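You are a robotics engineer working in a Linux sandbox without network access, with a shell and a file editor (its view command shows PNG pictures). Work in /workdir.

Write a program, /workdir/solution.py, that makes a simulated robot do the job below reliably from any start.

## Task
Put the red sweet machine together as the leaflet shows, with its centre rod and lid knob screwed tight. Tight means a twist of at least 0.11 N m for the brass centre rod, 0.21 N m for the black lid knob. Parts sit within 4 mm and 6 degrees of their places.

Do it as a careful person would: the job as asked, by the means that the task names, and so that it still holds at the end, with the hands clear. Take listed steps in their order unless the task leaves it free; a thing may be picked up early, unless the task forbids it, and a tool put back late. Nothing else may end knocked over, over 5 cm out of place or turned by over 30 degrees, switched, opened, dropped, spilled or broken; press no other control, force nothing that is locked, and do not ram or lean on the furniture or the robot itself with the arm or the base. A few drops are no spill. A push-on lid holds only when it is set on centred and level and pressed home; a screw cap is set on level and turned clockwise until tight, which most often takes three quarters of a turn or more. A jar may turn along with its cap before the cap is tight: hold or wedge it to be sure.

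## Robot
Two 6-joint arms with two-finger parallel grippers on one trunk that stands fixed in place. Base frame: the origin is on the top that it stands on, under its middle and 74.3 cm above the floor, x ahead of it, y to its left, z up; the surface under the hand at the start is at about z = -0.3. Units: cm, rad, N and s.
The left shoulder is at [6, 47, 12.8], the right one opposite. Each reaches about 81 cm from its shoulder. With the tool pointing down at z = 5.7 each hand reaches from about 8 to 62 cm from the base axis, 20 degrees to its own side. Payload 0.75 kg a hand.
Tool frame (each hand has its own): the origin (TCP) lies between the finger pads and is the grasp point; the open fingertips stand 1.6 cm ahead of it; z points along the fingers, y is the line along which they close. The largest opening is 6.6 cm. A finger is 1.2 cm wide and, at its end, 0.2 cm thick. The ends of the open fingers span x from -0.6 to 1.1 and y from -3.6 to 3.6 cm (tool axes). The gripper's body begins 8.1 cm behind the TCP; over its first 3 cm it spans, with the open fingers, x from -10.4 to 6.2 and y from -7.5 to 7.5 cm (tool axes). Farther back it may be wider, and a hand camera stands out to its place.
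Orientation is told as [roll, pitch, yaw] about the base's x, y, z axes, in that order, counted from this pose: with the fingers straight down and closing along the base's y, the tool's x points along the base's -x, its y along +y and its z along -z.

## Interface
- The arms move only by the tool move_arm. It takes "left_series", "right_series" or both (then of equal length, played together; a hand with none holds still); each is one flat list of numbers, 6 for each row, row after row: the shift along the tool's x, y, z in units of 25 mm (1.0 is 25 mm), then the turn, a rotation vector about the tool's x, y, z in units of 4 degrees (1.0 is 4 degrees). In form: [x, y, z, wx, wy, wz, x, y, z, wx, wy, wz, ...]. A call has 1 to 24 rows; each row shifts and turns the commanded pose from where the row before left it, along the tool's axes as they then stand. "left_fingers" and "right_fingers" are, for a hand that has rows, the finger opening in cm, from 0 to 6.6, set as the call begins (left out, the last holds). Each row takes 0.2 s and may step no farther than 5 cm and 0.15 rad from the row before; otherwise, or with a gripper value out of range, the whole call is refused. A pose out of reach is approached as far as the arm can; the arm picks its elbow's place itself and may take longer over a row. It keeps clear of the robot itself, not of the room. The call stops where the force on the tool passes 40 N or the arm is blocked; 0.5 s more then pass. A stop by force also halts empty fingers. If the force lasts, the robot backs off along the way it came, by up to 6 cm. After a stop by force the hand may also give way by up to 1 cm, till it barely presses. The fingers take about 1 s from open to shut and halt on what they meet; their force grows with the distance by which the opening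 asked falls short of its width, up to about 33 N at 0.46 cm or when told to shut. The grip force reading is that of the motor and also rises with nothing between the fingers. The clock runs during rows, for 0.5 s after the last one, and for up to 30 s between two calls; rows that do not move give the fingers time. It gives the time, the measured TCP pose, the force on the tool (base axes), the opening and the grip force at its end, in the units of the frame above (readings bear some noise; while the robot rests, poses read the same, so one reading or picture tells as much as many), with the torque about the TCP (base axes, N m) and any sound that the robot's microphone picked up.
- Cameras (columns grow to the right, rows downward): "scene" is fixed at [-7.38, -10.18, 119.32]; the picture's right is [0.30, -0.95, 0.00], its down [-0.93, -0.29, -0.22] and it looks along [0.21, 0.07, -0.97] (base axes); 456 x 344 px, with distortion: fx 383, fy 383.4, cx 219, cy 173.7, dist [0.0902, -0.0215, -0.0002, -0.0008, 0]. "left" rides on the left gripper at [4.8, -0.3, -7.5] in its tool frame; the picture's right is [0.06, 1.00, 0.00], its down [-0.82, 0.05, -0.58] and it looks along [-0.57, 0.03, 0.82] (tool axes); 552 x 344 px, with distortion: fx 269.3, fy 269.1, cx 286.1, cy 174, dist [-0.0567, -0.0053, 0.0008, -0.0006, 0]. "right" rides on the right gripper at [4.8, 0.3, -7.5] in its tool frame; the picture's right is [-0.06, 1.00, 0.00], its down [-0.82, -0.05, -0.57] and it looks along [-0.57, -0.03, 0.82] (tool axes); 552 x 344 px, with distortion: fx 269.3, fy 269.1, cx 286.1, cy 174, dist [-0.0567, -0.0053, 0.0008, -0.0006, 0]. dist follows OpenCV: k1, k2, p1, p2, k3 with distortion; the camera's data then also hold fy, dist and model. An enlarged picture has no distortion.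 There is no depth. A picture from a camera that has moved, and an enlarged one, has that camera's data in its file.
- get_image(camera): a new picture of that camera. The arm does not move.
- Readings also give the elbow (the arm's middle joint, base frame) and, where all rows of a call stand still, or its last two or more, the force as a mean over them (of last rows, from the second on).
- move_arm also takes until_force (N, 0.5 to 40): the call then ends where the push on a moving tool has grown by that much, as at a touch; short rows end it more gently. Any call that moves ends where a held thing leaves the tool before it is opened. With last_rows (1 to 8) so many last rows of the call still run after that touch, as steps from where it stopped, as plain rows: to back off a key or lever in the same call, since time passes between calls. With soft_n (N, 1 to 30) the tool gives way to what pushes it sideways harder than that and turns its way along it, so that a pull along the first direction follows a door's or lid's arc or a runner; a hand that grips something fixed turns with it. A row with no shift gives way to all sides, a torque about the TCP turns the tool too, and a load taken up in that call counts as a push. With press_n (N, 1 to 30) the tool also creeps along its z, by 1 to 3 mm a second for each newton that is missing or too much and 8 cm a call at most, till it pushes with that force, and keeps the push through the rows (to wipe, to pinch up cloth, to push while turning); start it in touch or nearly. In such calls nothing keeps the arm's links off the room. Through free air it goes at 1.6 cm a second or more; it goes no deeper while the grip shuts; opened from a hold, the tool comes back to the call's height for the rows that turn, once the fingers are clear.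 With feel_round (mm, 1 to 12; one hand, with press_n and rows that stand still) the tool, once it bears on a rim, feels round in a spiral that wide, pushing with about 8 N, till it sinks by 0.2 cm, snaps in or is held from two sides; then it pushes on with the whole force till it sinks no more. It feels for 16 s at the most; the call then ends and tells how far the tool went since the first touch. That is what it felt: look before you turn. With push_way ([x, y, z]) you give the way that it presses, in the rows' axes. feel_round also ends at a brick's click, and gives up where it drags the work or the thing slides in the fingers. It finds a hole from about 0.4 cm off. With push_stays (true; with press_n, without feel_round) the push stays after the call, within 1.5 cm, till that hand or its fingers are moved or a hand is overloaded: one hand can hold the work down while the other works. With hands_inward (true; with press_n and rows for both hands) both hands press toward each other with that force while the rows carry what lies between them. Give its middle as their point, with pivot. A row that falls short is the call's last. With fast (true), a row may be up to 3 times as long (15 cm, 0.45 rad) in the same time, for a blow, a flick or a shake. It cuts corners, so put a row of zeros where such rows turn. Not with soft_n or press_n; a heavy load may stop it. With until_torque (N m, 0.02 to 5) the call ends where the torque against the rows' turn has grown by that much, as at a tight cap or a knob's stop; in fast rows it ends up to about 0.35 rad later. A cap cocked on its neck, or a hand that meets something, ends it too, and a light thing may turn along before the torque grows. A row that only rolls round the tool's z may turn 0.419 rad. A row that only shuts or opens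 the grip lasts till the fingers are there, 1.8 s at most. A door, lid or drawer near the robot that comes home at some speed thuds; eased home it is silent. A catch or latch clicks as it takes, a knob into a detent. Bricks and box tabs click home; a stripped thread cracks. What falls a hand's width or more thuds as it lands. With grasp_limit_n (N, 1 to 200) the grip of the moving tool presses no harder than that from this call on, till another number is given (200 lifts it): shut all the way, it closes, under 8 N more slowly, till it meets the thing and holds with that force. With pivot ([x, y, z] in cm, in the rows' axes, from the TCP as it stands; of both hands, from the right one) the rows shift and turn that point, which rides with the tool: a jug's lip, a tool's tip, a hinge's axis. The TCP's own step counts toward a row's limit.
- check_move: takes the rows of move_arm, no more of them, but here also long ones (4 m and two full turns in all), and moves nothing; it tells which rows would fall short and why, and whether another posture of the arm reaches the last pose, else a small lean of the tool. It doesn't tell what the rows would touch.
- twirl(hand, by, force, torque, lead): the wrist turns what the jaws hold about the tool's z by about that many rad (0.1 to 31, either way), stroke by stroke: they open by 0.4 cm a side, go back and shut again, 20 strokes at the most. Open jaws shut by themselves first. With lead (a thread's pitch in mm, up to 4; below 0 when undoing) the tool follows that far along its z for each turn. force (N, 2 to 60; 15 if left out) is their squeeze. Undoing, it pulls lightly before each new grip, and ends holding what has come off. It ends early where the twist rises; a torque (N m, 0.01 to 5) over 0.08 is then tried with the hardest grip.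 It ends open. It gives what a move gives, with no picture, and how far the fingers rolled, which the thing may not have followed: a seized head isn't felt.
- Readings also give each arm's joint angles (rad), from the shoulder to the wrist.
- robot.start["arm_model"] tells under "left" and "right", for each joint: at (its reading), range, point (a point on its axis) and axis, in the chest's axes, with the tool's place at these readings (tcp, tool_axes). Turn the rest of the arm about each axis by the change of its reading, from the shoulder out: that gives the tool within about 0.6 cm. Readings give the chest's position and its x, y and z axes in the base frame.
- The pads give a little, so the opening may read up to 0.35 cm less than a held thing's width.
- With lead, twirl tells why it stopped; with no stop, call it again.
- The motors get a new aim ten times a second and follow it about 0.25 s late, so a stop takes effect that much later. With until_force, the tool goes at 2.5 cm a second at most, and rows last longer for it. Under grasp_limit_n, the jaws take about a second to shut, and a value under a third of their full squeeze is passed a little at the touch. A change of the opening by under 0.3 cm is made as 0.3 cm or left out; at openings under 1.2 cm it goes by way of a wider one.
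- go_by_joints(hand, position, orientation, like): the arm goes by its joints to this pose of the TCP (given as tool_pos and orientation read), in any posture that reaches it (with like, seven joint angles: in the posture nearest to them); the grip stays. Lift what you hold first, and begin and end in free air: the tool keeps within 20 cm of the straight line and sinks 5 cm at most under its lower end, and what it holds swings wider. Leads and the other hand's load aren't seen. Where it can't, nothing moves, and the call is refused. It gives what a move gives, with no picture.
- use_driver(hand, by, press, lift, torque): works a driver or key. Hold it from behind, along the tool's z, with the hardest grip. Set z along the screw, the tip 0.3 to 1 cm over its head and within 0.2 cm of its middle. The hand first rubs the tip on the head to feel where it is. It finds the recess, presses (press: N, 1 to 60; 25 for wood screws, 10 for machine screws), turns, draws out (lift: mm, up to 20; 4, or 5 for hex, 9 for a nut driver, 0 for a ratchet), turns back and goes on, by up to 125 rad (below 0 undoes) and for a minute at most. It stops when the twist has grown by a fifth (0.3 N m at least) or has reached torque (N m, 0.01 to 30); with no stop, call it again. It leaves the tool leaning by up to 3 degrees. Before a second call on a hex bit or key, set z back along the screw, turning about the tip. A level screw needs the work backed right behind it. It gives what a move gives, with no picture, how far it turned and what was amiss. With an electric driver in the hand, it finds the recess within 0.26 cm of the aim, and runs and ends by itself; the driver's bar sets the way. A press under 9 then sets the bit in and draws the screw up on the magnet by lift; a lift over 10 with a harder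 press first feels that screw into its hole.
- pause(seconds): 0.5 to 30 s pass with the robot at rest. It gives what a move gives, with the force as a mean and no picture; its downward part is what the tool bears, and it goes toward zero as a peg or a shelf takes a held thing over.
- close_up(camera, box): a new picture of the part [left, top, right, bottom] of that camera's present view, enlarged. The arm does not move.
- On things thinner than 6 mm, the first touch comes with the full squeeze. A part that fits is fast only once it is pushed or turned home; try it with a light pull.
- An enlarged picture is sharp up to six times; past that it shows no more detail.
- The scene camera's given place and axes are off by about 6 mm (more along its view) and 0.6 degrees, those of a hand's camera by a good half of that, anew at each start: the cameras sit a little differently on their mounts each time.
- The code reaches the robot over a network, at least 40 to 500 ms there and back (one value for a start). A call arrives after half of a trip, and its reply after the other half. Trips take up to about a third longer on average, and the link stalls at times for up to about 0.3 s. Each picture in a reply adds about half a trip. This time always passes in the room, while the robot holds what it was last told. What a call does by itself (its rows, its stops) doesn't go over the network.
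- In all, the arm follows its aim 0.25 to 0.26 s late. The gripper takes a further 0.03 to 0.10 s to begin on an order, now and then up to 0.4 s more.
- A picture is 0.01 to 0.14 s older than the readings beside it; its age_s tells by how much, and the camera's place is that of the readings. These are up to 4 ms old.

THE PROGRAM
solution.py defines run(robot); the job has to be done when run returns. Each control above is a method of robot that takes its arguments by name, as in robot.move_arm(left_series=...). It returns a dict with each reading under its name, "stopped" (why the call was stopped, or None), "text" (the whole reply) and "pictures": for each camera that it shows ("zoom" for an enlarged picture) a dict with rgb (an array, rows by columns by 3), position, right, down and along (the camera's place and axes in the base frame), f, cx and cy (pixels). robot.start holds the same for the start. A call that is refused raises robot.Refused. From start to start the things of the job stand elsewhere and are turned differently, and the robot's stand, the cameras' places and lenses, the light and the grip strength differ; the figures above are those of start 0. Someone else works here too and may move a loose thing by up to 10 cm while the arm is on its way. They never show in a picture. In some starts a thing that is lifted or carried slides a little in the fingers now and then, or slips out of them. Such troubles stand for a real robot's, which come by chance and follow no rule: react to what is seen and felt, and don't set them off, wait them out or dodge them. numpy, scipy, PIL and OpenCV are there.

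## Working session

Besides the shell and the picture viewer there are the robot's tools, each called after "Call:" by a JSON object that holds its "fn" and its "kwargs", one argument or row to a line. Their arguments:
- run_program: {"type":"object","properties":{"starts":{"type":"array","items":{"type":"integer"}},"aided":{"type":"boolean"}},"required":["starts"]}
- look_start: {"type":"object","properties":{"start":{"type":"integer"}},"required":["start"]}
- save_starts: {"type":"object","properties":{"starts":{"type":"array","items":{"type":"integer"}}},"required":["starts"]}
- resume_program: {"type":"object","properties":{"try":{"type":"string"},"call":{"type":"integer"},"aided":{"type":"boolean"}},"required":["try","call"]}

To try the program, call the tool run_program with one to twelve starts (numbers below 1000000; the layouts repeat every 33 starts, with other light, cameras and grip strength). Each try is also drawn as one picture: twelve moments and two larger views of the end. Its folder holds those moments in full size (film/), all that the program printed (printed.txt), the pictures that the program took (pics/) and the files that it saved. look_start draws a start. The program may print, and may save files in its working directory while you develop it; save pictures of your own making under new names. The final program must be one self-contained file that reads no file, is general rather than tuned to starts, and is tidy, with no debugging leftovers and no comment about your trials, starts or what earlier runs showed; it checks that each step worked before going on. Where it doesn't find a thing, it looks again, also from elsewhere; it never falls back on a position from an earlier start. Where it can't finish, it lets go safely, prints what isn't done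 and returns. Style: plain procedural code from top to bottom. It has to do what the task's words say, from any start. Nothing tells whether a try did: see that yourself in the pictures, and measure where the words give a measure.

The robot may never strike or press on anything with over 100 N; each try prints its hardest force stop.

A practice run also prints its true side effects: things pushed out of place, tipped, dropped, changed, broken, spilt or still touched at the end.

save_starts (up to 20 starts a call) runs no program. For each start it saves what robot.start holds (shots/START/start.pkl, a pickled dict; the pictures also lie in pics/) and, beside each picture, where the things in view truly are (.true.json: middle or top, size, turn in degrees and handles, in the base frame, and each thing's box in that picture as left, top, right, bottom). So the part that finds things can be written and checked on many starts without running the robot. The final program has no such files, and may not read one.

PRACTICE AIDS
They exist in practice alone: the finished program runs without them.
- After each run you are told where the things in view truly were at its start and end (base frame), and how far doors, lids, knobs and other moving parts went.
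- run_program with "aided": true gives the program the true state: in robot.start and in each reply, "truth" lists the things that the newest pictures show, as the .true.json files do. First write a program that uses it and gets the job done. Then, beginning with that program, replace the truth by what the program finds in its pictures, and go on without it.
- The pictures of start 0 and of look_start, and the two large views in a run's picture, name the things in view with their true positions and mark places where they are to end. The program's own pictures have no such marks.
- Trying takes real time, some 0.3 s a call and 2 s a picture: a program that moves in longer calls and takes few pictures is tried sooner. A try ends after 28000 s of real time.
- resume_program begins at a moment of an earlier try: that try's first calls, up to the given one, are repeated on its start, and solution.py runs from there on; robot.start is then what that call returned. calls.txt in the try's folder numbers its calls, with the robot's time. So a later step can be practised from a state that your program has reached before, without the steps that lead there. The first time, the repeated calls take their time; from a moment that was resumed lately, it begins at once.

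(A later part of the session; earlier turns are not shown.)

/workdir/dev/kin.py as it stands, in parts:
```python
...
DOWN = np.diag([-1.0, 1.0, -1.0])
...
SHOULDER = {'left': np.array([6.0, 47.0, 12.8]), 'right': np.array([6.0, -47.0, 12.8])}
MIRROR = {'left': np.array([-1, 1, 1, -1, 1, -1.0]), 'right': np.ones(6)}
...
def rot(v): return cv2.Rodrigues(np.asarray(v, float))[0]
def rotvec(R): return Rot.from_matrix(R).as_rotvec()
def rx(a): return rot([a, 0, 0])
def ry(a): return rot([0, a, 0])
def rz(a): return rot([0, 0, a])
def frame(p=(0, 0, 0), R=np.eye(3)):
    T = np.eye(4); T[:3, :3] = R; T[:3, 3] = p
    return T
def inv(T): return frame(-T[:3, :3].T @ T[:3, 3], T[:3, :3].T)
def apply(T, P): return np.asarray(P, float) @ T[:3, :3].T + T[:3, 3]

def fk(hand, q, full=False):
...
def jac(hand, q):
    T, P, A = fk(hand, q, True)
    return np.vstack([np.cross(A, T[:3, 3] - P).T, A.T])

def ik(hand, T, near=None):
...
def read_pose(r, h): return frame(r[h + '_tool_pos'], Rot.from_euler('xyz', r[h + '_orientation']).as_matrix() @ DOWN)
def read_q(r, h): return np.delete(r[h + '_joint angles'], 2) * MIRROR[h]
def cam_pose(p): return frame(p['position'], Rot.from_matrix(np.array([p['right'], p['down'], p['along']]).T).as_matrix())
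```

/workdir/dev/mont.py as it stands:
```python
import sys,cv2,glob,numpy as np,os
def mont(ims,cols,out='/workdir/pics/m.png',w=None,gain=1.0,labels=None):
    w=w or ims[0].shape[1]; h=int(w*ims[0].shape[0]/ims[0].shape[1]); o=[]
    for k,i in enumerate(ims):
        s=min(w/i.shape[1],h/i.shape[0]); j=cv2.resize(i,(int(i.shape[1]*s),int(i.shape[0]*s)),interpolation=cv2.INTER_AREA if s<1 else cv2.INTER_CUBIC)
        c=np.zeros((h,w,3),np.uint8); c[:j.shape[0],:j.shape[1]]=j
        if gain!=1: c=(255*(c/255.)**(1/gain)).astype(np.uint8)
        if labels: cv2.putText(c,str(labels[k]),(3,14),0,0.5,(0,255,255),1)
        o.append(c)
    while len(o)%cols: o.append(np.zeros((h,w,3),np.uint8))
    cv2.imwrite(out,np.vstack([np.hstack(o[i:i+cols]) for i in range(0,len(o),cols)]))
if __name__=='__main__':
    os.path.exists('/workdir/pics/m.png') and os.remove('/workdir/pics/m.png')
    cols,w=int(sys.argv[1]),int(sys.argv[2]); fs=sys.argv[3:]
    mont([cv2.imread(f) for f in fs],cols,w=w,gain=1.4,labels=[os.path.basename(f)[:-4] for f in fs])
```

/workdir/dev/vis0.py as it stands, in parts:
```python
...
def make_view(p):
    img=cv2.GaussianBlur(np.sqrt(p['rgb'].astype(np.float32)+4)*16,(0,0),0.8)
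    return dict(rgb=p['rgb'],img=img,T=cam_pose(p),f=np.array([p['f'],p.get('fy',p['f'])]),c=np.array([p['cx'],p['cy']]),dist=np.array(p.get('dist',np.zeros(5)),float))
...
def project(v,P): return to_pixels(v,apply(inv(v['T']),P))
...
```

```bash
cd /workdir/dev
cat > m5.py <<'E'
from vis0 import *
from scipy.optimize import least_squares
D=pickle.load(open('/tmp/cal.pkl','rb'))
def step(x): return frame(x[:3],rot(x[3:6]))
TICK=np.radians(0.1); OUT={}
for h in SHOULDER:
    Ms=[inv(fk(h,np.round(d['q']/TICK)*TICK))@d['T0'] for (s,hh),ds in D.items() if hh==h for d in ds]
    P=np.array([np.r_[M[:3,3],rotvec(M[:3,:3])] for M in Ms]); print(h,P.mean(0).round(4).tolist(),P.std(0)); OUT[h]=step(P.mean(0))
    Ms=[inv(fk(h,np.round(d['q']/TICK)*TICK))@d['tool'] for (s,hh),ds in D.items() if hh==h for d in ds]
    P=np.array([np.r_[M[:3,3],rotvec(M[:3,:3])] for M in Ms]); print(h,P.mean(0),P.std(0))
for s in (7,13,25):
  for own,useq in ((0.001,1),(0.001,0),(1,0)):
    def res(x):
        o=[]; B=D[s,'left'][0]['B']@step(np.r_[x[:2],0,0,0,x[2]]); base=step(np.r_[0,0,x[3:6],0])
        for k,h in enumerate(SHOULDER):
            c=x[7+18*k:25+18*k]; S=frame(SHOULDER[h])
            for d in D[s,h]:
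                q=np.round(d['q']/TICK)*TICK if useq else ik(h,d['T0']@inv(OUT[h]),d['q'])
                T=base@S@step(c[12:]*own)@inv(S)@fk(h,q+c[:6])@OUT[h]@step(c[6:12])
                m=inv(d['T'])@d['B']@frame([0,0,10.2]); m[:3,3]*=1-x[6]
                X=inv(B@frame([0,0,10.2]))@T@m; o.append(np.r_[X[:3,3],rotvec(X[:3,:3])*12])
        return np.concatenate(o+[x[7:13]*.5,x[25:31]*.5,x[16:19]*5,x[34:37]*5,x[19:25]*.1,x[37:]*.1])
    r=least_squares(res,np.zeros(43),loss='soft_l1',f_scale=0.05); e=res(r.x)[:-30].reshape(-1,6); print(s,own,useq,e.std(0),r.x[:7].round(4).tolist(),r.x[19:25]*own,r.x[37:]*own)
    if not useq and own<1: OUT[s]=r.x
pickle.dump(OUT,open('cal_off.pkl','wb'))
E
python3 m5.py
cat > t3.py <<'E'
import pickle
LOG=[]
def run(robot):
    st=robot.start; last=[st]
    mount={h:inv(read_pose(st,h))@cam_pose(st['pictures'][h]) for h in SHOULDER}
    def goj(h,T):
        q=ik(h,T)
        if q is None: print('no ik'); return
        try:
            last[0]=robot.go_by_joints(hand=h,position=T[:3,3].tolist(),orientation=Rot.from_matrix(T[:3,:3]@DOWN).as_euler('xyz').tolist(),like=np.insert(q*MIRROR[h],2,0).tolist())
        except robot.Refused as e:
            print('refused',str(e)[:100])
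    def shot(h,P,size):
        C=read_pose(last[0],h)@mount[h]; Q=apply(inv(C),P); c=np.array([286,174])+269*Q[:2]/Q[2]; w=size/Q[2]*269/2
        z=robot.close_up(camera=h,box=[max(0,int(c[0]-w*1.6)),max(0,int(c[1]-w)),min(552,int(c[0]+w*1.6)),int(c[1]+w)])
        LOG.append((h,last[0],z['pictures']['zoom']))
    def look(h,P,yaw,tilt,dist,size):
        R=rz(np.radians(yaw))@ry(-np.radians(tilt))@DOWN
        C=frame((0,0,0),R)@mount[h]
        goj(h,frame(np.array(P)-C[:3,:3]@np.array([0,-0.3,1])*dist-C[:3,3],R)); shot(h,P,size)
    goj('right',frame([28,-22,25],rz(0.5)@DOWN))
    look('left',[28,-22,33],-90,65,45,26)
    goj('right',frame([28,-22,25],DOWN)); shot('left',[28,-22,36],30)
    goj('right',frame([28,-22,25],rz(-np.pi/2)@DOWN)); shot('left',[28,-22,32],20)
    last[0]=robot.move_arm(right_series=[0]*24,right_fingers=0.0); shot('left',[28,-22,32],20); LOG.append(('right',last[0],robot.get_image(camera='right')['pictures']['right']))
    last[0]=robot.move_arm(right_series=[0]*24,right_fingers=6.6)
    goj('left',frame([30,40,30],DOWN))
    look('right',[18,-8.8,8],30,0,22,10)
    look('right',[18,-8.8,8],90,-15,20,10)
    look('right',[18,-8.8,7],50,20,24,10)
    look('right',[32.2,-23.2,6],20,40,32,16)
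    look('right',[36.9,-7,1],95,25,36,10)
    look('right',[36.9,-7,1],95,-15,30,10)
    pickle.dump(LOG,open('log.pkl','wb'))
E
cat kin.py t3.py > ../solution.py
```

```text
left [4.8259, -0.307, -7.4707, -0.4914, -0.4619, 1.4592] [0.025 0.025 0.028 0.002 0.002 0.002]
left [-0.008 -0.003 -0.005 -0.    -0.001 -0.001] [0.018 0.021 0.024 0.001 0.001 0.001]
right [4.7477, 0.3779, -7.4615, -0.4684, -0.4988, 1.5744] [0.025 0.025 0.029 0.002 0.002 0.002]
right [-0.003 -0.001  0.004  0.    -0.     0.001] [0.02  0.023 0.025 0.001 0.001 0.001]
7 0.001 1 [0.037 0.036 0.054 0.038 0.034 0.017] [0.3088, -0.0704, -0.0169, -0.3831, 0.0024, 0.0003, 0.0162] [-0.  0. -0. -0. -0.  0.] [ 0.    -0.     0.     0.001  0.    -0.   ]
7 0.001 0 [0.036 0.027 0.038 0.04  0.033 0.018] [0.2454, -0.0538, -0.0164, -0.4404, 0.0008, 0.001, 0.0159] [-0.  0. -0. -0. -0.  0.] [ 0. -0.  0.  0.  0. -0.]
7 1 0 [0.029 0.017 0.03  0.036 0.025 0.01 ] [0.2377, -0.1385, -0.016, -0.4038, 0.0001, 0.0002, 0.0138] [-0.     0.162  0.    -0.005 -0.001  0.001] [ 0.    -0.162 -0.     0.002  0.001 -0.014]
13 0.001 1 [0.053 0.046 0.058 0.043 0.03  0.026] [-0.061, 0.3643, 0.0011, -0.3275, -0.0015, 0.0003, 0.0166] [ 0.    -0.     0.    -0.     0.005  0.   ] [-0.     0.    -0.    -0.    -0.005  0.   ]
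13 0.001 0 [0.025 0.021 0.039 0.034 0.027 0.014] [-0.0448, 0.4274, 0.0014, -0.3062, -0.0008, 0.0015, 0.0165] [ 0.     0.    -0.    -0.     0.005  0.   ] [-0.    -0.     0.     0.    -0.005  0.   ]
13 1 0 [0.024 0.019 0.032 0.018 0.025 0.011] [-0.0525, 0.3726, 0.0006, -0.3123, 0.0004, -0.0006, 0.016] [ 0.     0.048 -0.     0.     0.01   0.01 ] [-0.    -0.048  0.     0.005 -0.01   0.009]
25 0.001 1 [0.042 0.047 0.07  0.029 0.044 0.023] [0.3928, -0.1923, -0.0019, -0.1962, 0.0038, -0.0005, 0.0138] [ 0. -0. -0.  0. -0. -0.] [-0.  0.  0.  0.  0.  0.]
25 0.001 0 [0.037 0.047 0.055 0.031 0.045 0.023] [0.3493, -0.2087, -0.0013, -0.3264, 0.0045, -0.0013, 0.0137] [ 0. -0. -0.  0. -0. -0.] [0. 0. 0. 0. 0. 0.]
25 1 0 [0.025 0.041 0.041 0.031 0.039 0.016] [0.4876, -0.2278, -0.0004, -0.4158, 0.0037, 0.002, 0.0155] [ 0.    -0.214  0.     0.001 -0.005 -0.007] [-0.     0.214 -0.    -0.008  0.005  0.018]
```

Call:
{"fn": "run_program", "kwargs": {
  "starts": [7],
  "aided": true
}}

```text
start 7: the program ran to its end; ended at 24 s after 23 calls; force stops 0; side effects: none; picture: runs/008_start7/film.png
truly, at the start (base frame, cm): red sweet machine body middle [23.4, -8.4, 6.6], turned -87.0 degrees; grooved corner post middle [36.9, -29.7, 6.7], turned -92.0 degrees; grooved corner post middle [43.6, -29.9, 6.7], turned -92.0 degrees; grooved corner post middle [36.8, -36.7, 6.7], turned -92.0 degrees; grooved corner post middle [43.5, -36.9, 6.7], turned -92.0 degrees; yellow-edged window pane middle [17.3, 22.7, 5.8], turned -104.0 degrees; yellow-edged window pane middle [22.1, 21.5, 5.8], turned -104.0 degrees; yellow-edged window pane middle [27.4, 20.3, 5.8], turned -104.0 degrees; yellow-edged window pane middle [32.3, 19.1, 5.8], turned -104.0 degrees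; coin plate middle [36.9, -7.0, 1.2], turned -84.0 degrees; white dispensing wheel middle [30.8, 7.1, 0.9], turned -90.0 degrees; blue stirrer middle [44.1, 6.8, 0.4], turned -161.0 degrees; square red lid middle [24.5, -49.9, 1.1], turned 76.0 degrees; brass centre rod middle [32.2, -23.2, 5.7], turned -60.0 degrees; black lid knob middle [3.6, -16.7, 0.6], turned -143.0 degrees; holed post rack middle [36.3, -33.2, 0.7], turned -92.0 degrees
truly, at the end (base frame, cm): red sweet machine body middle [23.4, -8.4, 6.6], turned -87.0 degrees; grooved corner post middle [36.9, -29.7, 6.7], turned -92.0 degrees; grooved corner post middle [43.6, -29.9, 6.7], turned -92.0 degrees; grooved corner post middle [36.8, -36.7, 6.7], turned -92.0 degrees; grooved corner post middle [43.5, -36.9, 6.7], turned -92.0 degrees; yellow-edged window pane middle [17.3, 22.7, 5.8], turned -104.0 degrees; yellow-edged window pane middle [22.1, 21.5, 5.8], turned -104.0 degrees; yellow-edged window pane middle [27.4, 20.3, 5.8], turned -104.0 degrees; yellow-edged window pane middle [32.3, 19.1, 5.8], turned -104.0 degrees; coin plate middle [36.9, -7.0, 1.2], turned -84.0 degrees; white dispensing wheel middle [30.8, 7.1, 0.9], turned -90.0 degrees; blue stirrer middle [44.1, 6.8, 0.4], turned -161.0 degrees; square red lid middle [24.5, -49.9, 1.1], turned 76.0 degrees; brass centre rod middle [32.2, -23.2, 5.7], turned -60.0 degrees; black lid knob middle [3.6, -16.7, 0.6], turned -143.0 degrees; holed post rack middle [36.3, -33.2, 0.7], turned -92.0 degrees
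no ik
```

```bash
cd /workdir/dev
cat > off7.py <<'E'
from vis0 import *
from mont import mont
C=pickle.load(open('/workdir/dev/cal_off.pkl','rb')); x=C[7]
def step(x): return frame(x[:3],rot(x[3:6]))
B7=frame([23.4,-8.4,-0.3],rz(np.radians(-87)))@frame([0,1.7,0])@step(np.r_[x[:2],0,0,0,x[2]])
def tool7(h,q): return step(np.r_[0,0,x[3:6],0])@fk(h,q+x[7+18*(h=='right'):][:6])
def view7(h,p):
    v=make_view(p); c=x[7+18*(h=='right'):]; v['tool']=tool7(h,ik(h,v['T']@inv(C[h]))); v['T']=v['tool']@C[h]@step(c[6:12]); return v
def ortho(v,F,ax,c,ru,rv,s,grid=1):
    u=np.arange(ru[0],ru[1],1/s); w=np.arange(rv[1],rv[0],-1/s); U,W=np.meshgrid(u,w); P=[U,W]; P.insert(ax,U*0+c)
    uv=project(v,apply(F,np.stack(P,-1))).astype('f'); im=cv2.remap(v['rgb'][:,:,::-1].copy(),uv[...,0],uv[...,1],cv2.INTER_CUBIC); im=(255*(im/255.)**.65).astype('u1'); o=im.copy()
    for a in range(int(np.ceil(ru[0])),int(ru[1])+1):
        if a%grid==0: X=int(round((a-ru[0])*s)); cv2.line(o,(X,0),(X,9999),(0,255,0)); cv2.putText(im,str(a),(X+1,10),0,.35,(0,255,255))
    for a in range(int(np.ceil(rv[0])),int(rv[1])+1):
        if a%grid==0: Y=int(round((rv[1]-a)*s)); cv2.line(o,(0,Y),(9999,Y),(0,255,0)); cv2.putText(im,str(a),(0,Y-1),0,.35,(0,255,255))
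    return cv2.addWeighted(im,.8,o,.2,0)
def row(ims,out='/workdir/pics/m.png'):
    H=max(i.shape[0] for i in ims); r=np.hstack([np.pad(i,((0,H-i.shape[0]),(0,4),(0,0))) for i in ims]); cv2.imwrite(out,r); return r
def col(ims,out='/workdir/pics/m.png'):
    W=max(i.shape[1] for i in ims); cv2.imwrite(out,np.vstack([np.pad(i,((0,4),(0,W-i.shape[1]),(0,0))) for i in ims]))
L8=pickle.load(open('/workdir/runs/008_start7/log.pkl','rb')); V8=[view7(h,p) for h,r,p in L8]
L6=[e for e in pickle.load(open('/workdir/runs/006_start7/log.pkl','rb')) if e[0]=='zoom']; V6=[view7(e[1],e[3]['pictures']['zoom']) for e in L6]
E
cat > /tmp/a.py <<'E'
from off7 import *
F=[tool7('right',read_q(r,'right'))@frame(R=np.diag([1,1,-1.])) for h,r,p in L8]
col([row([ortho(V8[1],F[1],1,0,(-13,9),(-3,26),17,2),ortho(V8[2],F[2],0,0,(-9,9),(-3,16),26),ortho(V8[3],F[3],0,0,(-9,9),(-3,16),26)]),row([V8[0]['rgb'][:,:,::-1],V8[4]['rgb'][:,:,::-1]])])
print(L8[3][1]['right_grip_width'],L8[3][1]['right_gripper_force'])
E
PYTHONPATH=. python3 /tmp/a.py
```

```text
Traceback (most recent call last):
  File "/tmp/a.py", line 1, in <module>
    from off7 import *
  File "/workdir/dev/off7.py", line 1, in <module>
    from vis0 import *
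  File "/workdir/dev/vis0.py", line 1, in <module>
    from kin import *
  File "/workdir/dev/kin.py", line 1, in <module>
    import numpy as np, cv2
ModuleNotFoundError: No module named 'cv2'
```

View /workdir/pics/m.png

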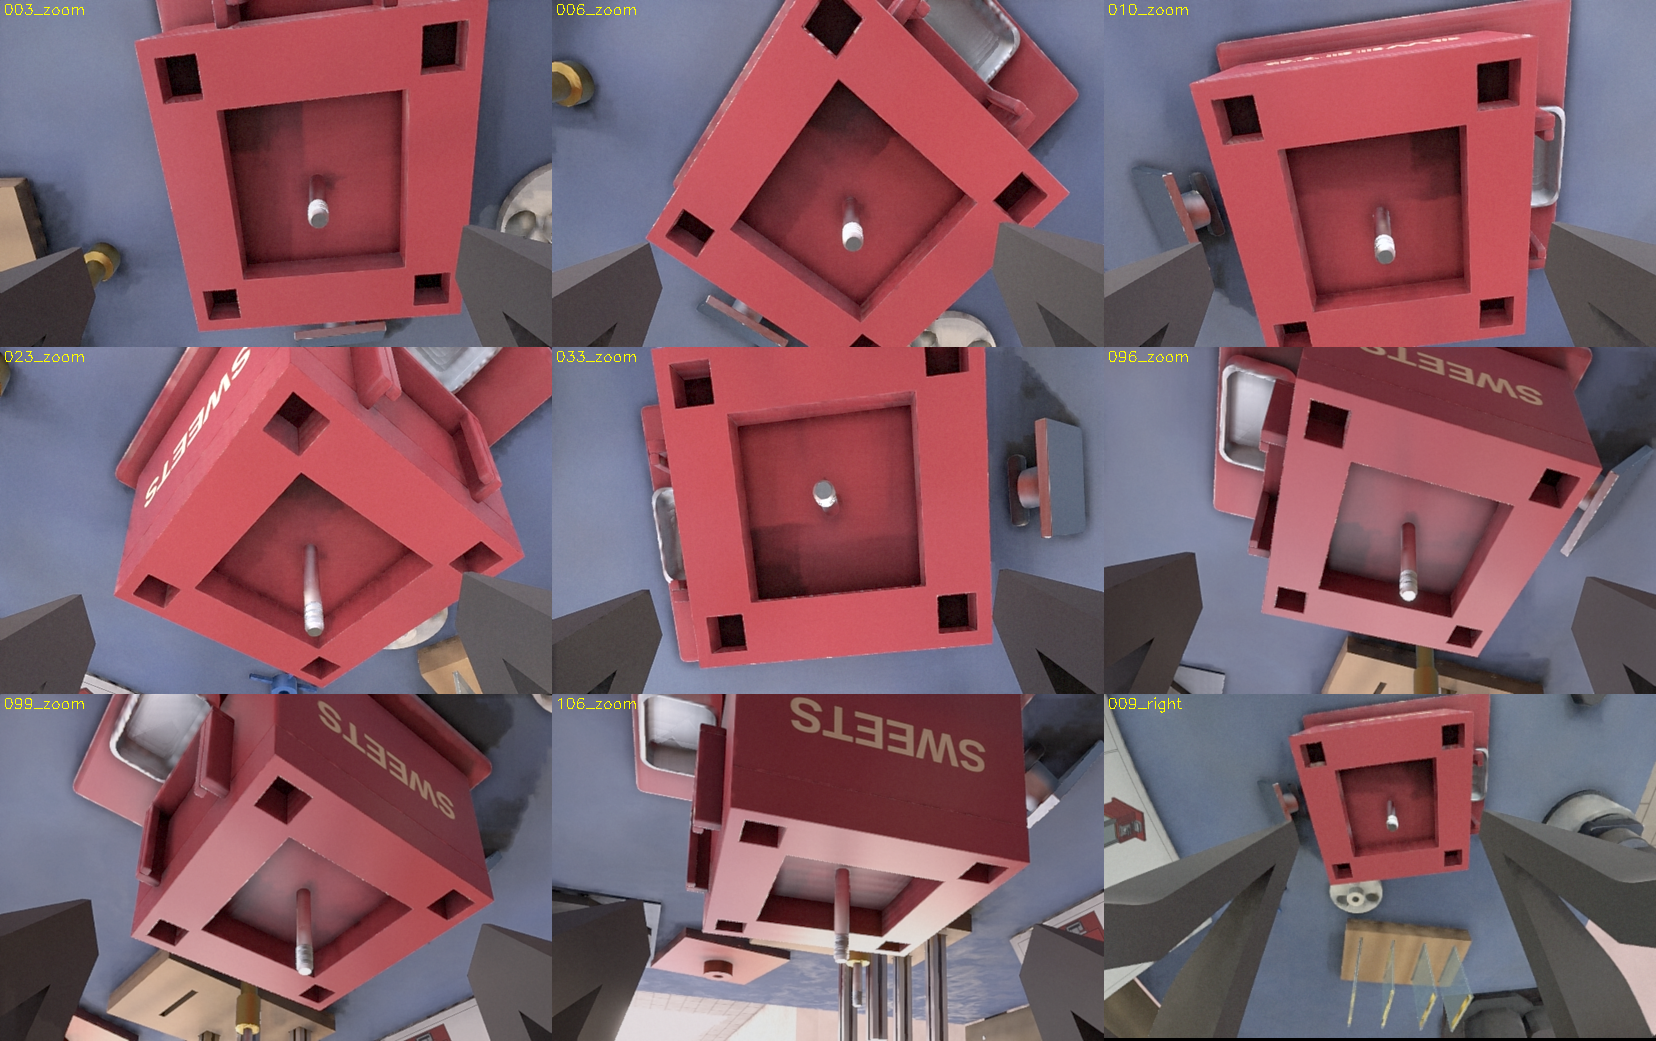

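```bash
cd /workdir/dev; rm -f ../pics/m.png; cp /tmp/a.py a.py; python3 a.py
```

```text
0.0 25.7
```

View /workdir/pics/m.png

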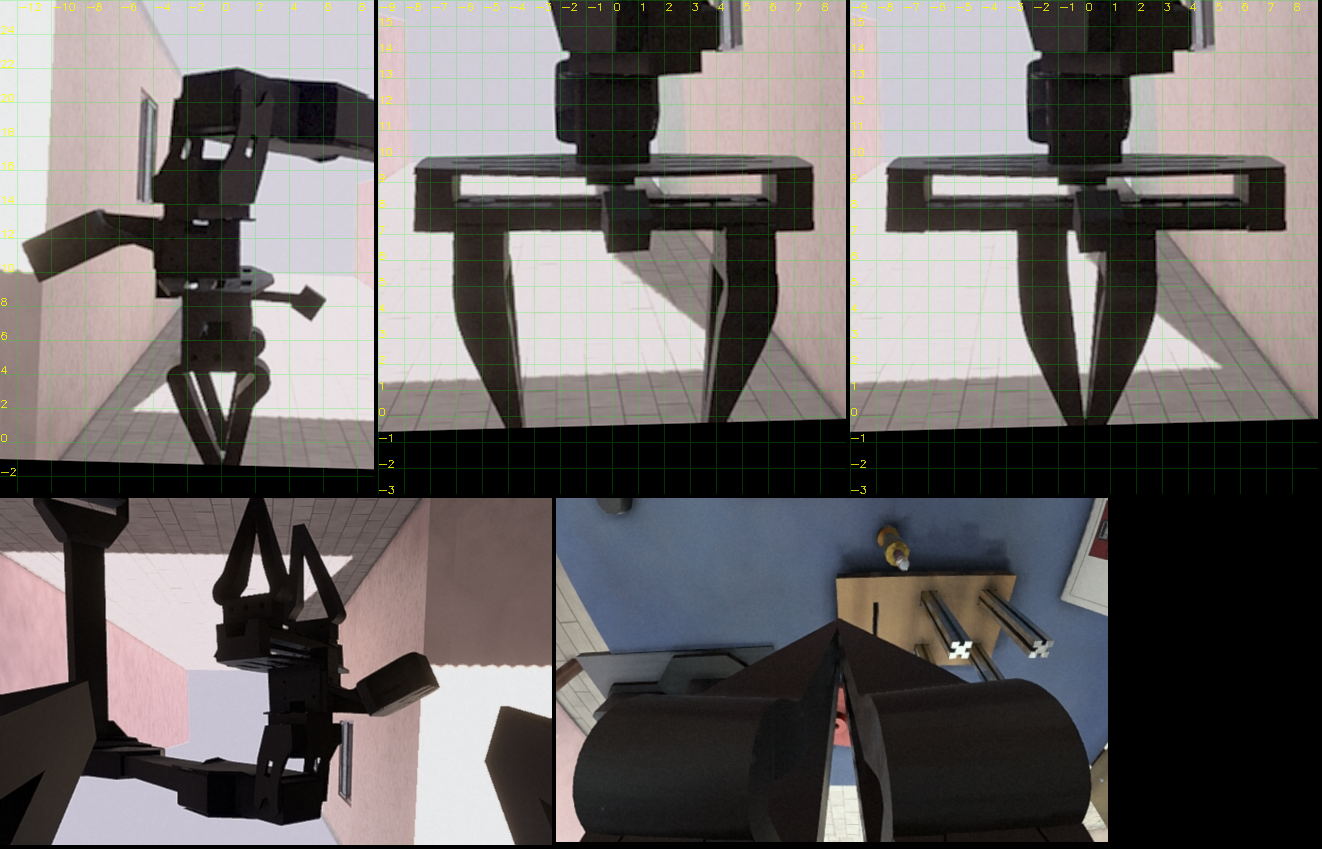

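```bash
cd /workdir/dev
rm -f ../pics/m.png; cat > a.py <<'E'
from off7 import *
D=pickle.load(open('/tmp/cal.pkl','rb'))
VS=[]
for k,ds in D.items():
    for d in ds:
        v=d['v']; c=np.array([0,0,10.2]); v['T'][:3,3]=c+(v['T'][:3,3]-c)*6.7/6.8; VS.append(v)
def best(P,way,n):
    sc=[]
    for v in VS:
        uv=project(v,np.array(P)); d=v['T'][:3,3]-P[0]; r=np.linalg.norm(d)
        okk=(uv>15).all() and (uv<[530,300]).all() and all(v['rgb'][int(b),int(a),0]>1.4*v['rgb'][int(b),int(a),1] for a,b in uv)
        sc.append(okk*(d/r@way))
    return [VS[i] for i in np.argsort(sc)[::-1][:n]]
I=np.eye(4); P=[[3,-7.2,9],[-3,-7.2,9],[3,-7,5]]
a=best(P,np.array([0,-.25,.97]),2); b=best(P,np.array([0,-1,0]),2); c=best(P,np.array([.9,-.4,0]),1)+best(P,np.array([-.9,-.4,0]),1)
for v in a+b+c: print(v['T'][:3,3])
col([row([ortho(v,I,2,8.9,(-4.5,4.5),(-8.5,-6),75) for v in a]),row([ortho(v,I,1,-7.5,(-4.5,4.5),(2,10.5),50) for v in b]+[ortho(c[0],I,0,3.4,(-9,-5),(2,10.5),50),ortho(c[1],I,0,-3.4,(-9,-5),(2,10.5),50)])])
E
python3 a.py
```

```text
[ -2.543 -17.333  41.088]
[  7.05  -13.249  30.506]
[ 13.135 -25.991  23.334]
[  9.754 -24.773  31.144]
[35.744 -6.283 30.304]
[-34.894 -22.838  27.052]
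```

View /workdir/pics/m.png

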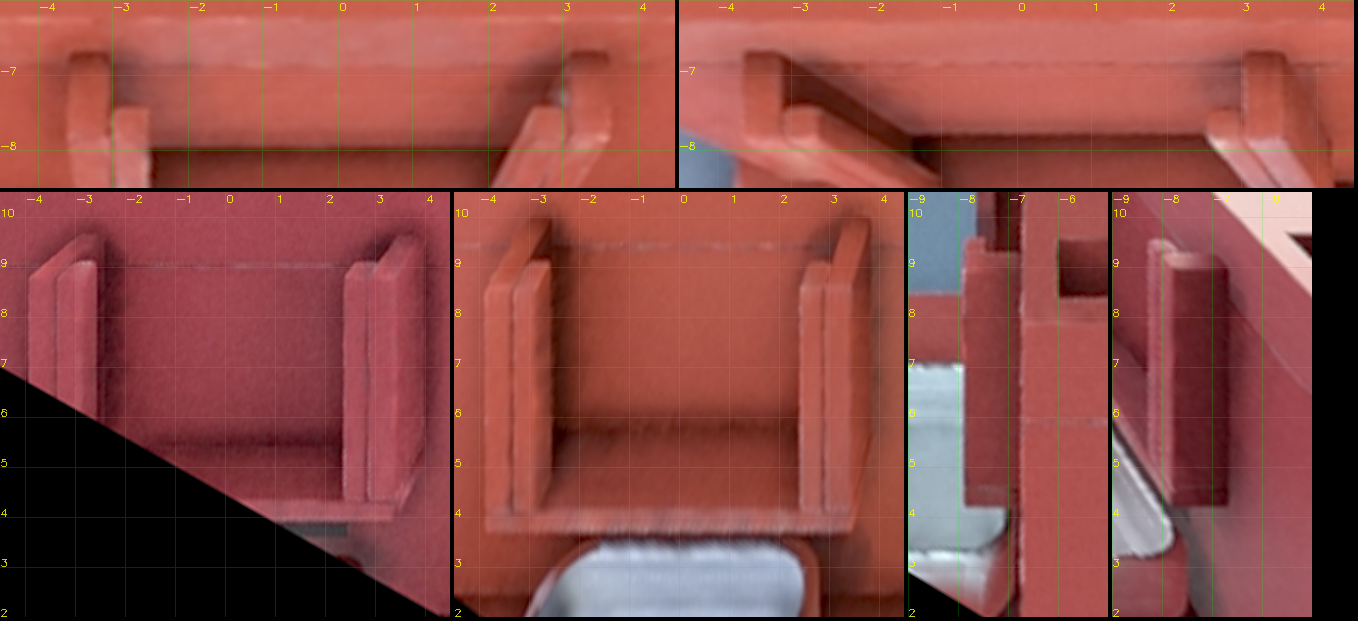

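```bash
cd /workdir/dev
rm -f ../pics/m.png; cat > a.py <<'E'
from off7 import *
Z=-0.3
def face(v,c):
    d=v['T'][:3,3]-c; return frame(c,rz(np.arctan2(d[1],d[0])+np.pi/2))
print(len(V8),[ (v['T'][:3,3]).round() for v in V8[5:]])
rod=np.array([32.2,-23.2,Z]); wh=np.array([30.8,7.1,Z]); stc=np.array([44.1,6.8,Z]); lid=np.array([24.5,-49.9,Z]); co=np.array([36.9,-7,Z])
for n,v,c in (('rod',V8[8],rod),('wheel',V6[26],wh),('st',V6[24],stc),('lid',V6[18],lid)):
    d=v['T'][:3,3]-c; print(n,np.hypot(*d[:2]),d[2])
Fc=frame([36.9,-7,1.2],rz(np.radians(-84))@rx(np.radians(40)))
col([row([ortho(V8[8],face(V8[8],rod),1,0,(-2,2),(-1.5,13),36),ortho(V6[26],face(V6[26],wh),2,0.9,(-4.5,4.5),(-5,4.5),50),ortho(V6[24],face(V6[24],stc),2,1.4,(-4,4),(-5,3.5),50),ortho(V6[18],face(V6[18],lid),2,2.8,(-2.5,2.5),(-4.5,2.5),50)]),
row([V8[9]['rgb'][:,100:-100,::-1],V8[10]['rgb'][:,100:-100,::-1],V6[13]['rgb'][:,100:-100,::-1],ortho(V8[10],Fc,0,2.95,(-3,3),(-3.5,3.5),50)])])
E
python3 a.py
```

```text
11 [array([ 12., -13.,  29.]), array([ 18., -11.,  28.]), array([  8., -21.,  25.]), array([  6., -33.,  23.]), array([ 38., -33.,  27.]), array([ 38., -33.,  27.])]
rod 28.076062502651222 23.085193836406894
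wheel 18.862581258290756 24.78321250011947
st 14.797579688900711 16.423501783217272
lid 15.01589185625202 16.86546159721268
```

View /workdir/pics/m.png

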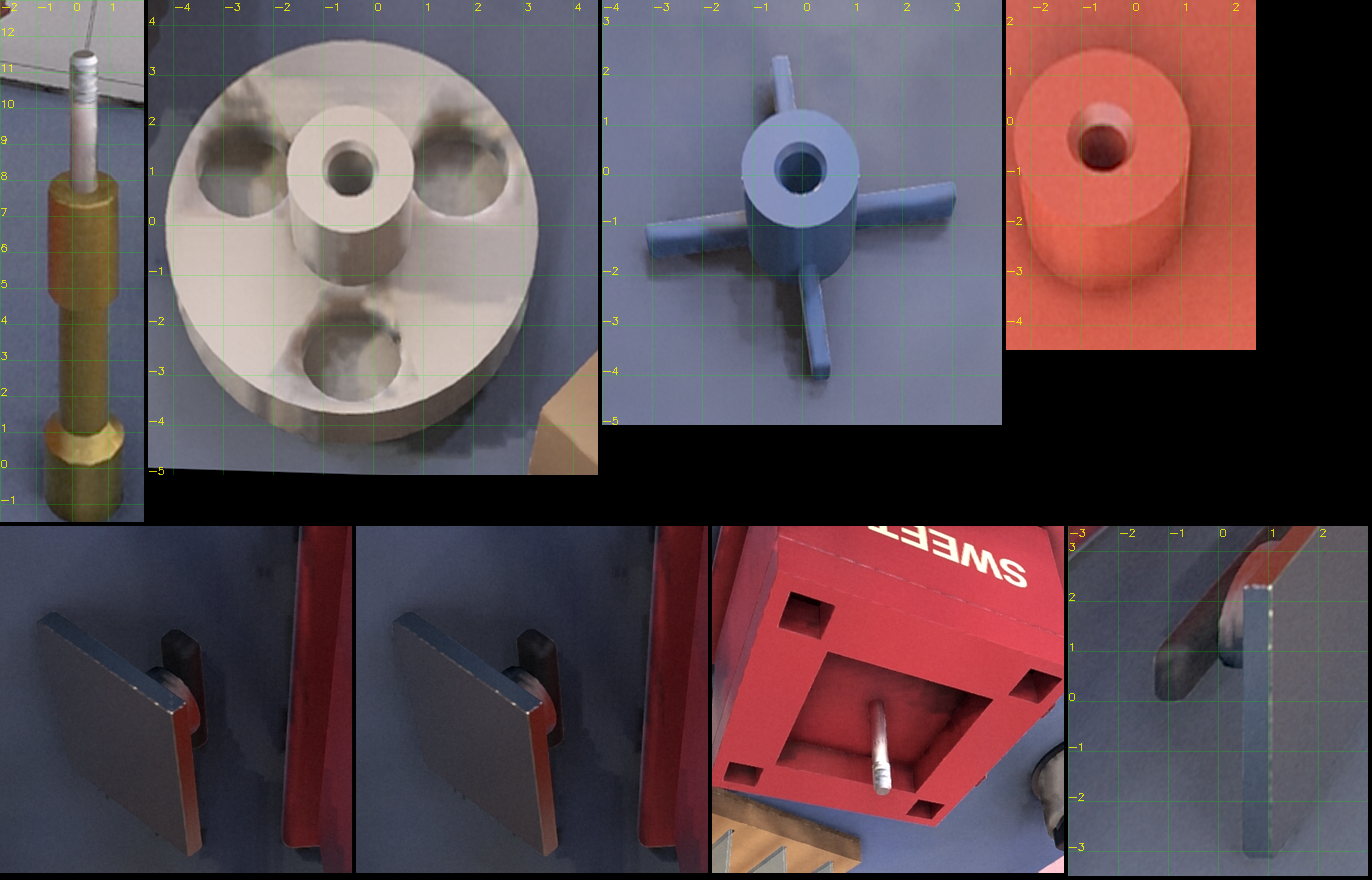

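```bash
cd /workdir/dev
python3 - <<'E'
import json
for s in range(33):
  for c in ['scene','left','right']:
    for t in json.load(open('../shots/%d/pics/000_%s.true.json'%(s,c)))['things']:
        if 'leaf' in t['name'] and c=='scene': print(s,t)
print({(t['name'],tuple(t['size']),t['tilt']) for s in range(33) for t in json.load(open('../shots/%d/pics/000_scene.true.json'%s))['things']})
E
cat > t4.py <<'E'
import pickle,time
def run(robot):
    h='right'; T=frame([25,-6,25],rz(1.1)@ry(-0.2)@DOWN); q=ik(h,T); t0=time.time()
    r=robot.go_by_joints(hand=h,position=T[:3,3].tolist(),orientation=Rot.from_matrix(T[:3,:3]@DOWN).as_euler('xyz').tolist(),like=np.insert(q*MIRROR[h],2,0).tolist())
    cur=[q]; LOG=[('0',q,r)]
    def mv(tag,qs):
        rows=[]
        for n in qs:
            D=inv(fk(h,cur[0]))@fk(h,n); rows+=list(D[:3,3]/2.5)+list(np.degrees(rotvec(D[:3,:3]))/4); cur[0]=n
        r=robot.move_arm(right_series=[float(x) for x in rows]); r.pop('truth',0); LOG.append((tag,cur[0],r))
    for j,n,s in ((0,9,.002),(1,12,.003),(2,12,.003),(3,9,.003),(4,9,.003)):
        e=np.eye(6)[j]
        mv('p',[q-e*.03]); mv('z%d'%j,[cur[0]]*2)
        for sg in (1,-1):
            for i in range(n): mv('j%d'%j,[cur[0]+e*s*sg])
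            mv('j%d'%j,[cur[0]]*3)
    rng=np.random.default_rng(1); A=np.array([.006,.016,.016,.009,.009,.009])
    for i in range(8):
        mv('p',[q+rng.normal(size=6)*.03])
        mv('d',[q+A*a*(-1)**k for k,a in enumerate(np.linspace(1.4,.3,8)) for _ in range(2)]+[q])
    for i in range(6):
        mv('p',[q+rng.normal(size=6)*.03])
        mv('p',[ik(h,frame([0,0,2.5])@T)]); mv('v',[ik(h,frame([0,0,z])@T) for z in np.linspace(2.2,0,8)])
    pickle.dump(LOG,open('log.pkl','wb')); print(time.time()-t0)
E
cat kin.py t4.py > ../solution.py
```

```text
21 {'name': 'sweet machine leaflet', 'centre': [64.2, -5.3, 12.5], 'size': [42.0, 19.3, 26.5], 'yaw': -94.0, 'tilt': 0, 'foot_top_z': [-0.8, 25.8], 'box': [195, -9, 377, 94]}
26 {'name': 'sweet machine leaflet', 'centre': [57.6, 12.3, 12.9], 'size': [42.0, 19.3, 26.5], 'yaw': -94.0, 'tilt': 0, 'foot_top_z': [-0.4, 26.1], 'box': [241, -9, 386, 140]}
{('black lid knob', (3.2, 3.2, 1.8), 0), ('blue stirrer', (6.8, 6.8, 1.4), 0), ('red sweet machine body', (15.6, 19.0, 13.7), 0), ('brass centre rod', (2.2, 2.2, 12.0), 0), ('grooved corner post', (1.6, 1.6, 12.8), 0), ('white dispensing wheel', (7.5, 7.5, 2.4), 0), ('holed post rack', (12.0, 20.0, 2.0), 0), ('slotted pane rack', (12.4, 20.0, 2.6), 0), ('square red lid', (13.2, 13.2, 2.8), 0), ('coin plate', (5.9, 3.2, 5.5), 40), ('sweet machine leaflet', (42.0, 19.3, 26.5), 0), ('yellow-edged window pane', (9.5, 0.3, 10.9), 2)}
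```

Call:
{"fn": "run_program", "kwargs": {
  "starts": [7],
  "aided": true
}}

```text
start 7: the program crashed; ended at 124 s after 133 calls; force stops 0; side effects: none; picture: runs/009_start7/film.png
truly, at the start (base frame, cm): red sweet machine body middle [23.4, -8.4, 6.6], turned -87.0 degrees; grooved corner post middle [36.9, -29.7, 6.7], turned -92.0 degrees; grooved corner post middle [43.6, -29.9, 6.7], turned -92.0 degrees; grooved corner post middle [36.8, -36.7, 6.7], turned -92.0 degrees; grooved corner post middle [43.5, -36.9, 6.7], turned -92.0 degrees; yellow-edged window pane middle [17.3, 22.7, 5.8], turned -104.0 degrees; yellow-edged window pane middle [22.1, 21.5, 5.8], turned -104.0 degrees; yellow-edged window pane middle [27.4, 20.3, 5.8], turned -104.0 degrees; yellow-edged window pane middle [32.3, 19.1, 5.8], turned -104.0 degrees; coin plate middle [36.9, -7.0, 1.2], turned -84.0 degrees; white dispensing wheel middle [30.8, 7.1, 0.9], turned -90.0 degrees; blue stirrer middle [44.1, 6.8, 0.4], turned -161.0 degrees; square red lid middle [24.5, -49.9, 1.1], turned 76.0 degrees; brass centre rod middle [32.2, -23.2, 5.7], turned -60.0 degrees; black lid knob middle [3.6, -16.7, 0.6], turned -143.0 degrees; holed post rack middle [36.3, -33.2, 0.7], turned -92.0 degrees
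truly, at the end (base frame, cm): red sweet machine body middle [23.4, -8.4, 6.6], turned -87.0 degrees; grooved corner post middle [36.9, -29.7, 6.7], turned -92.0 degrees; grooved corner post middle [36.8, -36.7, 6.7], turned -92.0 degrees; grooved corner post middle [43.5, -36.9, 6.7], turned -92.0 degrees; yellow-edged window pane middle [17.3, 22.7, 5.8], turned -104.0 degrees; yellow-edged window pane middle [22.1, 21.5, 5.8], turned -104.0 degrees; yellow-edged window pane middle [27.4, 20.3, 5.8], turned -104.0 degrees; yellow-edged window pane middle [32.3, 19.1, 5.8], turned -104.0 degrees; coin plate middle [36.9, -7.0, 1.2], turned -84.0 degrees; white dispensing wheel middle [30.8, 7.1, 0.9], turned -90.0 degrees; blue stirrer middle [44.1, 6.8, 0.4], turned -161.0 degrees; square red lid middle [24.5, -49.9, 1.1], turned 76.0 degrees; brass centre rod middle [32.2, -23.2, 5.7], turned -60.0 degrees; black lid knob middle [3.6, -16.7, 0.6], turned -143.0 degrees; holed post rack middle [36.3, -33.2, 0.7], turned -92.0 degrees; slotted pane rack middle [24.8, 20.9, 1.0], turned -104.0 degrees
Traceback (most recent call last):
  File "solution.py", line 68, in run
    mv('d',[q+A*a*(-1)**k for k,a in enumerate(np.linspace(1.4,.3,8)) for _ in range(2)]+[q])
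    ~~^^^^^^^^^^^^^^^^^^^^^^^^^^^^^^^^^^^^^^^^^^^^^^^^^^^^^^^^^^^^^^^^^^^^^^^^^^^^^^^^^^^^^^^
  File "solution.py", line 58, in mv
    r=robot.move_arm(right_series=[float(x) for x in rows]); r.pop('truth',0); LOG.append((tag,cur[0],r))
Refused: row 1 steps farther than a row can; nothing moved
```

```bash
cd /workdir/dev; cat > a.py <<'E'
from vis0 import *
import glob
L=pickle.load(open(sorted(glob.glob('../runs/*'))[-1]+'/log.pkl','rb')); h='right'; J=jac(h,L[0][1]); p0=fk(h,L[0][1])[:3,3]
for j in range(5):
    z=[r for t,q,r in L if t=='z%d'%j][0]
    print(j,' '.join('%.1f'%((np.array(r['right_tool_pos'])-z['right_tool_pos'])@J[:3,j]/(J[:3,j]@J[:3,j])*1000) for t,q,r in L if t=='j%d'%j))
    print('  q-cmd',' '.join('%.0f'%((read_q(r,h)-q)[j]*1000) for t,q,r in L if t in('j%d'%j,'z%d'%j)))
for t,q,r in L:
    if t in 'dv': print(t,(rz(-q[0])@(r['right_tool_pos']-p0)).round(2),((read_q(r,h)-q)*1000).round())
E
python3 a.py
```

```text
Traceback (most recent call last):
  File "/workdir/dev/a.py", line 3, in <module>
    L=pickle.load(open(sorted(glob.glob('../runs/*'))[-1]+'/log.pkl','rb')); h='right'; J=jac(h,L[0][1]); p0=fk(h,L[0][1])[:3,3]
                  ~~~~^^^^^^^^^^^^^^^^^^^^^^^^^^^^^^^^^^^^^^^^^^^^^^^^^^^^
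FileNotFoundError: [Errno 2] No such file or directory: '../runs/009_start7/log.pkl'
```

```bash
cd /workdir/dev; sed -i 's/rng.normal(size=6)\*.03/rng.uniform(-1,1,6)*.025/g' t4.py; cat kin.py t4.py > ../solution.py
```

```text
(no output)
```

Call:
{"fn": "run_program", "kwargs": {
  "starts": [7],
  "aided": true
}}

```text
start 7: the program ran to its end; ended at 165 s after 157 calls; force stops 0; side effects: none; picture: runs/010_start7/film.png
truly, at the start (base frame, cm): red sweet machine body middle [23.4, -8.4, 6.6], turned -87.0 degrees; grooved corner post middle [36.9, -29.7, 6.7], turned -92.0 degrees; grooved corner post middle [43.6, -29.9, 6.7], turned -92.0 degrees; grooved corner post middle [36.8, -36.7, 6.7], turned -92.0 degrees; grooved corner post middle [43.5, -36.9, 6.7], turned -92.0 degrees; yellow-edged window pane middle [17.3, 22.7, 5.8], turned -104.0 degrees; yellow-edged window pane middle [22.1, 21.5, 5.8], turned -104.0 degrees; yellow-edged window pane middle [27.4, 20.3, 5.8], turned -104.0 degrees; yellow-edged window pane middle [32.3, 19.1, 5.8], turned -104.0 degrees; coin plate middle [36.9, -7.0, 1.2], turned -84.0 degrees; white dispensing wheel middle [30.8, 7.1, 0.9], turned -90.0 degrees; blue stirrer middle [44.1, 6.8, 0.4], turned -161.0 degrees; square red lid middle [24.5, -49.9, 1.1], turned 76.0 degrees; brass centre rod middle [32.2, -23.2, 5.7], turned -60.0 degrees; black lid knob middle [3.6, -16.7, 0.6], turned -143.0 degrees; holed post rack middle [36.3, -33.2, 0.7], turned -92.0 degrees
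truly, at the end (base frame, cm): red sweet machine body middle [23.4, -8.4, 6.6], turned -87.0 degrees; grooved corner post middle [36.9, -29.7, 6.7], turned -92.0 degrees; grooved corner post middle [36.8, -36.7, 6.7], turned -92.0 degrees; grooved corner post middle [43.5, -36.9, 6.7], turned -92.0 degrees; yellow-edged window pane middle [17.3, 22.7, 5.8], turned -104.0 degrees; yellow-edged window pane middle [22.1, 21.5, 5.8], turned -104.0 degrees; yellow-edged window pane middle [27.4, 20.3, 5.8], turned -104.0 degrees; yellow-edged window pane middle [32.3, 19.1, 5.8], turned -104.0 degrees; coin plate middle [36.9, -7.0, 1.2], turned -84.0 degrees; white dispensing wheel middle [30.8, 7.1, 0.9], turned -90.0 degrees; blue stirrer middle [44.1, 6.8, 0.4], turned -161.0 degrees; square red lid middle [24.5, -49.9, 1.1], turned 76.0 degrees; brass centre rod middle [32.2, -23.2, 5.7], turned -60.0 degrees; black lid knob middle [3.6, -16.7, 0.6], turned -143.0 degrees; slotted pane rack middle [24.8, 20.9, 1.0], turned -104.0 degrees; holed post rack middle [36.3, -33.2, 0.7], turned -92.0 degrees
111.60495352745056
```

```bash
cd /workdir/dev; python3 a.py
```

```text
0 0.0 0.0 -0.2 -0.2 3.2 5.9 6.7 9.5 12.9 13.6 13.5 13.5 13.5 14.0 13.1 8.8 7.5 7.0 2.7 2.7
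  q-cmd 2 -0 -2 -4 -6 -5 -5 -5 -5 -4 -2 -0 2 4 6 6 5 5 7 4 4
1 0.0 0.1 -0.0 0.1 -0.2 -0.2 -0.2 2.6 3.9 3.8 10.8 10.9 10.7 10.7 10.8 10.7 10.7 11.0 10.5 10.5 10.1 9.7 9.3 6.2 4.4 4.4
  q-cmd 26 23 20 17 14 11 8 5 4 3 0 5 2 2 5 8 11 14 17 20 23 26 29 32 32 33 33
2 0.0 -0.9 -0.9 2.6 3.4 7.5 10.3 12.9 15.6 23.0 23.1 23.7 23.8 23.8 25.3 25.2 22.4 21.7 14.6 12.4 9.1 10.4 8.2 6.2 4.7 4.7
  q-cmd 17 14 11 8 9 6 6 7 6 6 10 7 4 4 9 10 15 13 16 12 8 9 12 13 14 16 16
3 0.2 -0.2 1.4 1.5 11.6 12.0 12.0 12.0 21.2 21.2 21.2 14.7 14.7 14.7 10.2 10.0 3.5 -1.0 -1.0 -1.0
  q-cmd 5 2 -3 -2 -5 2 -1 -4 -7 -1 -1 2 0 3 6 3 6 2 0 3 3
4 -1.6 0.9 9.8 8.9 8.9 13.7 13.7 22.9 22.7 22.7 23.9 21.7 17.2 17.0 17.0 10.5 10.5 9.4 2.7 2.7
  q-cmd 5 -0 -3 3 -2 -5 -4 -7 -0 -3 -3 2 7 6 9 12 8 11 13 10 10
d [-0.06 -0.01 -1.18] [ 1. 12. 17. -1. -4. -5.]
d [ 0.06 -0.27 -1.27] [-6. 19. 12. -1. -0. -5.]
d [ 0.09 -0.21 -1.1 ] [-2. 17. 10. -2. -2. -5.]
d [-0.05 -0.37 -0.88] [-7. 10. 12. -1. -0. -7.]
d [ 0.05 -0.15 -1.  ] [-2. 12. 14. -1. -6. -5.]
d [-0.04 -0.15 -1.19] [-4. 14. 17.  1. -4. -7.]
d [-0.05 -0.27 -1.05] [-6. 10. 17. -1. -4. -9.]
d [-0.02  0.02 -0.86] [ 1. 10. 12. -1. -2. -3.]
v [ 0.27 -0.12 -1.24] [-2. 26.  1. -1.  1. -0.]
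v [ 0.2  -0.2  -1.09] [-6. 19.  7.  3. -4. -5.]
v [ 0.15 -0.18 -0.97] [-6. 19.  1.  6.  3. -7.]
v [ 0.27 -0.21 -0.79] [-6. 22. -7.  3.  7. -9.]
v [ 0.31 -0.18 -0.95] [-2. 26. -7. -4.  7. -3.]
v [ 0.25 -0.21 -1.34] [-4. 28.  3. -1.  1. -7.]
```

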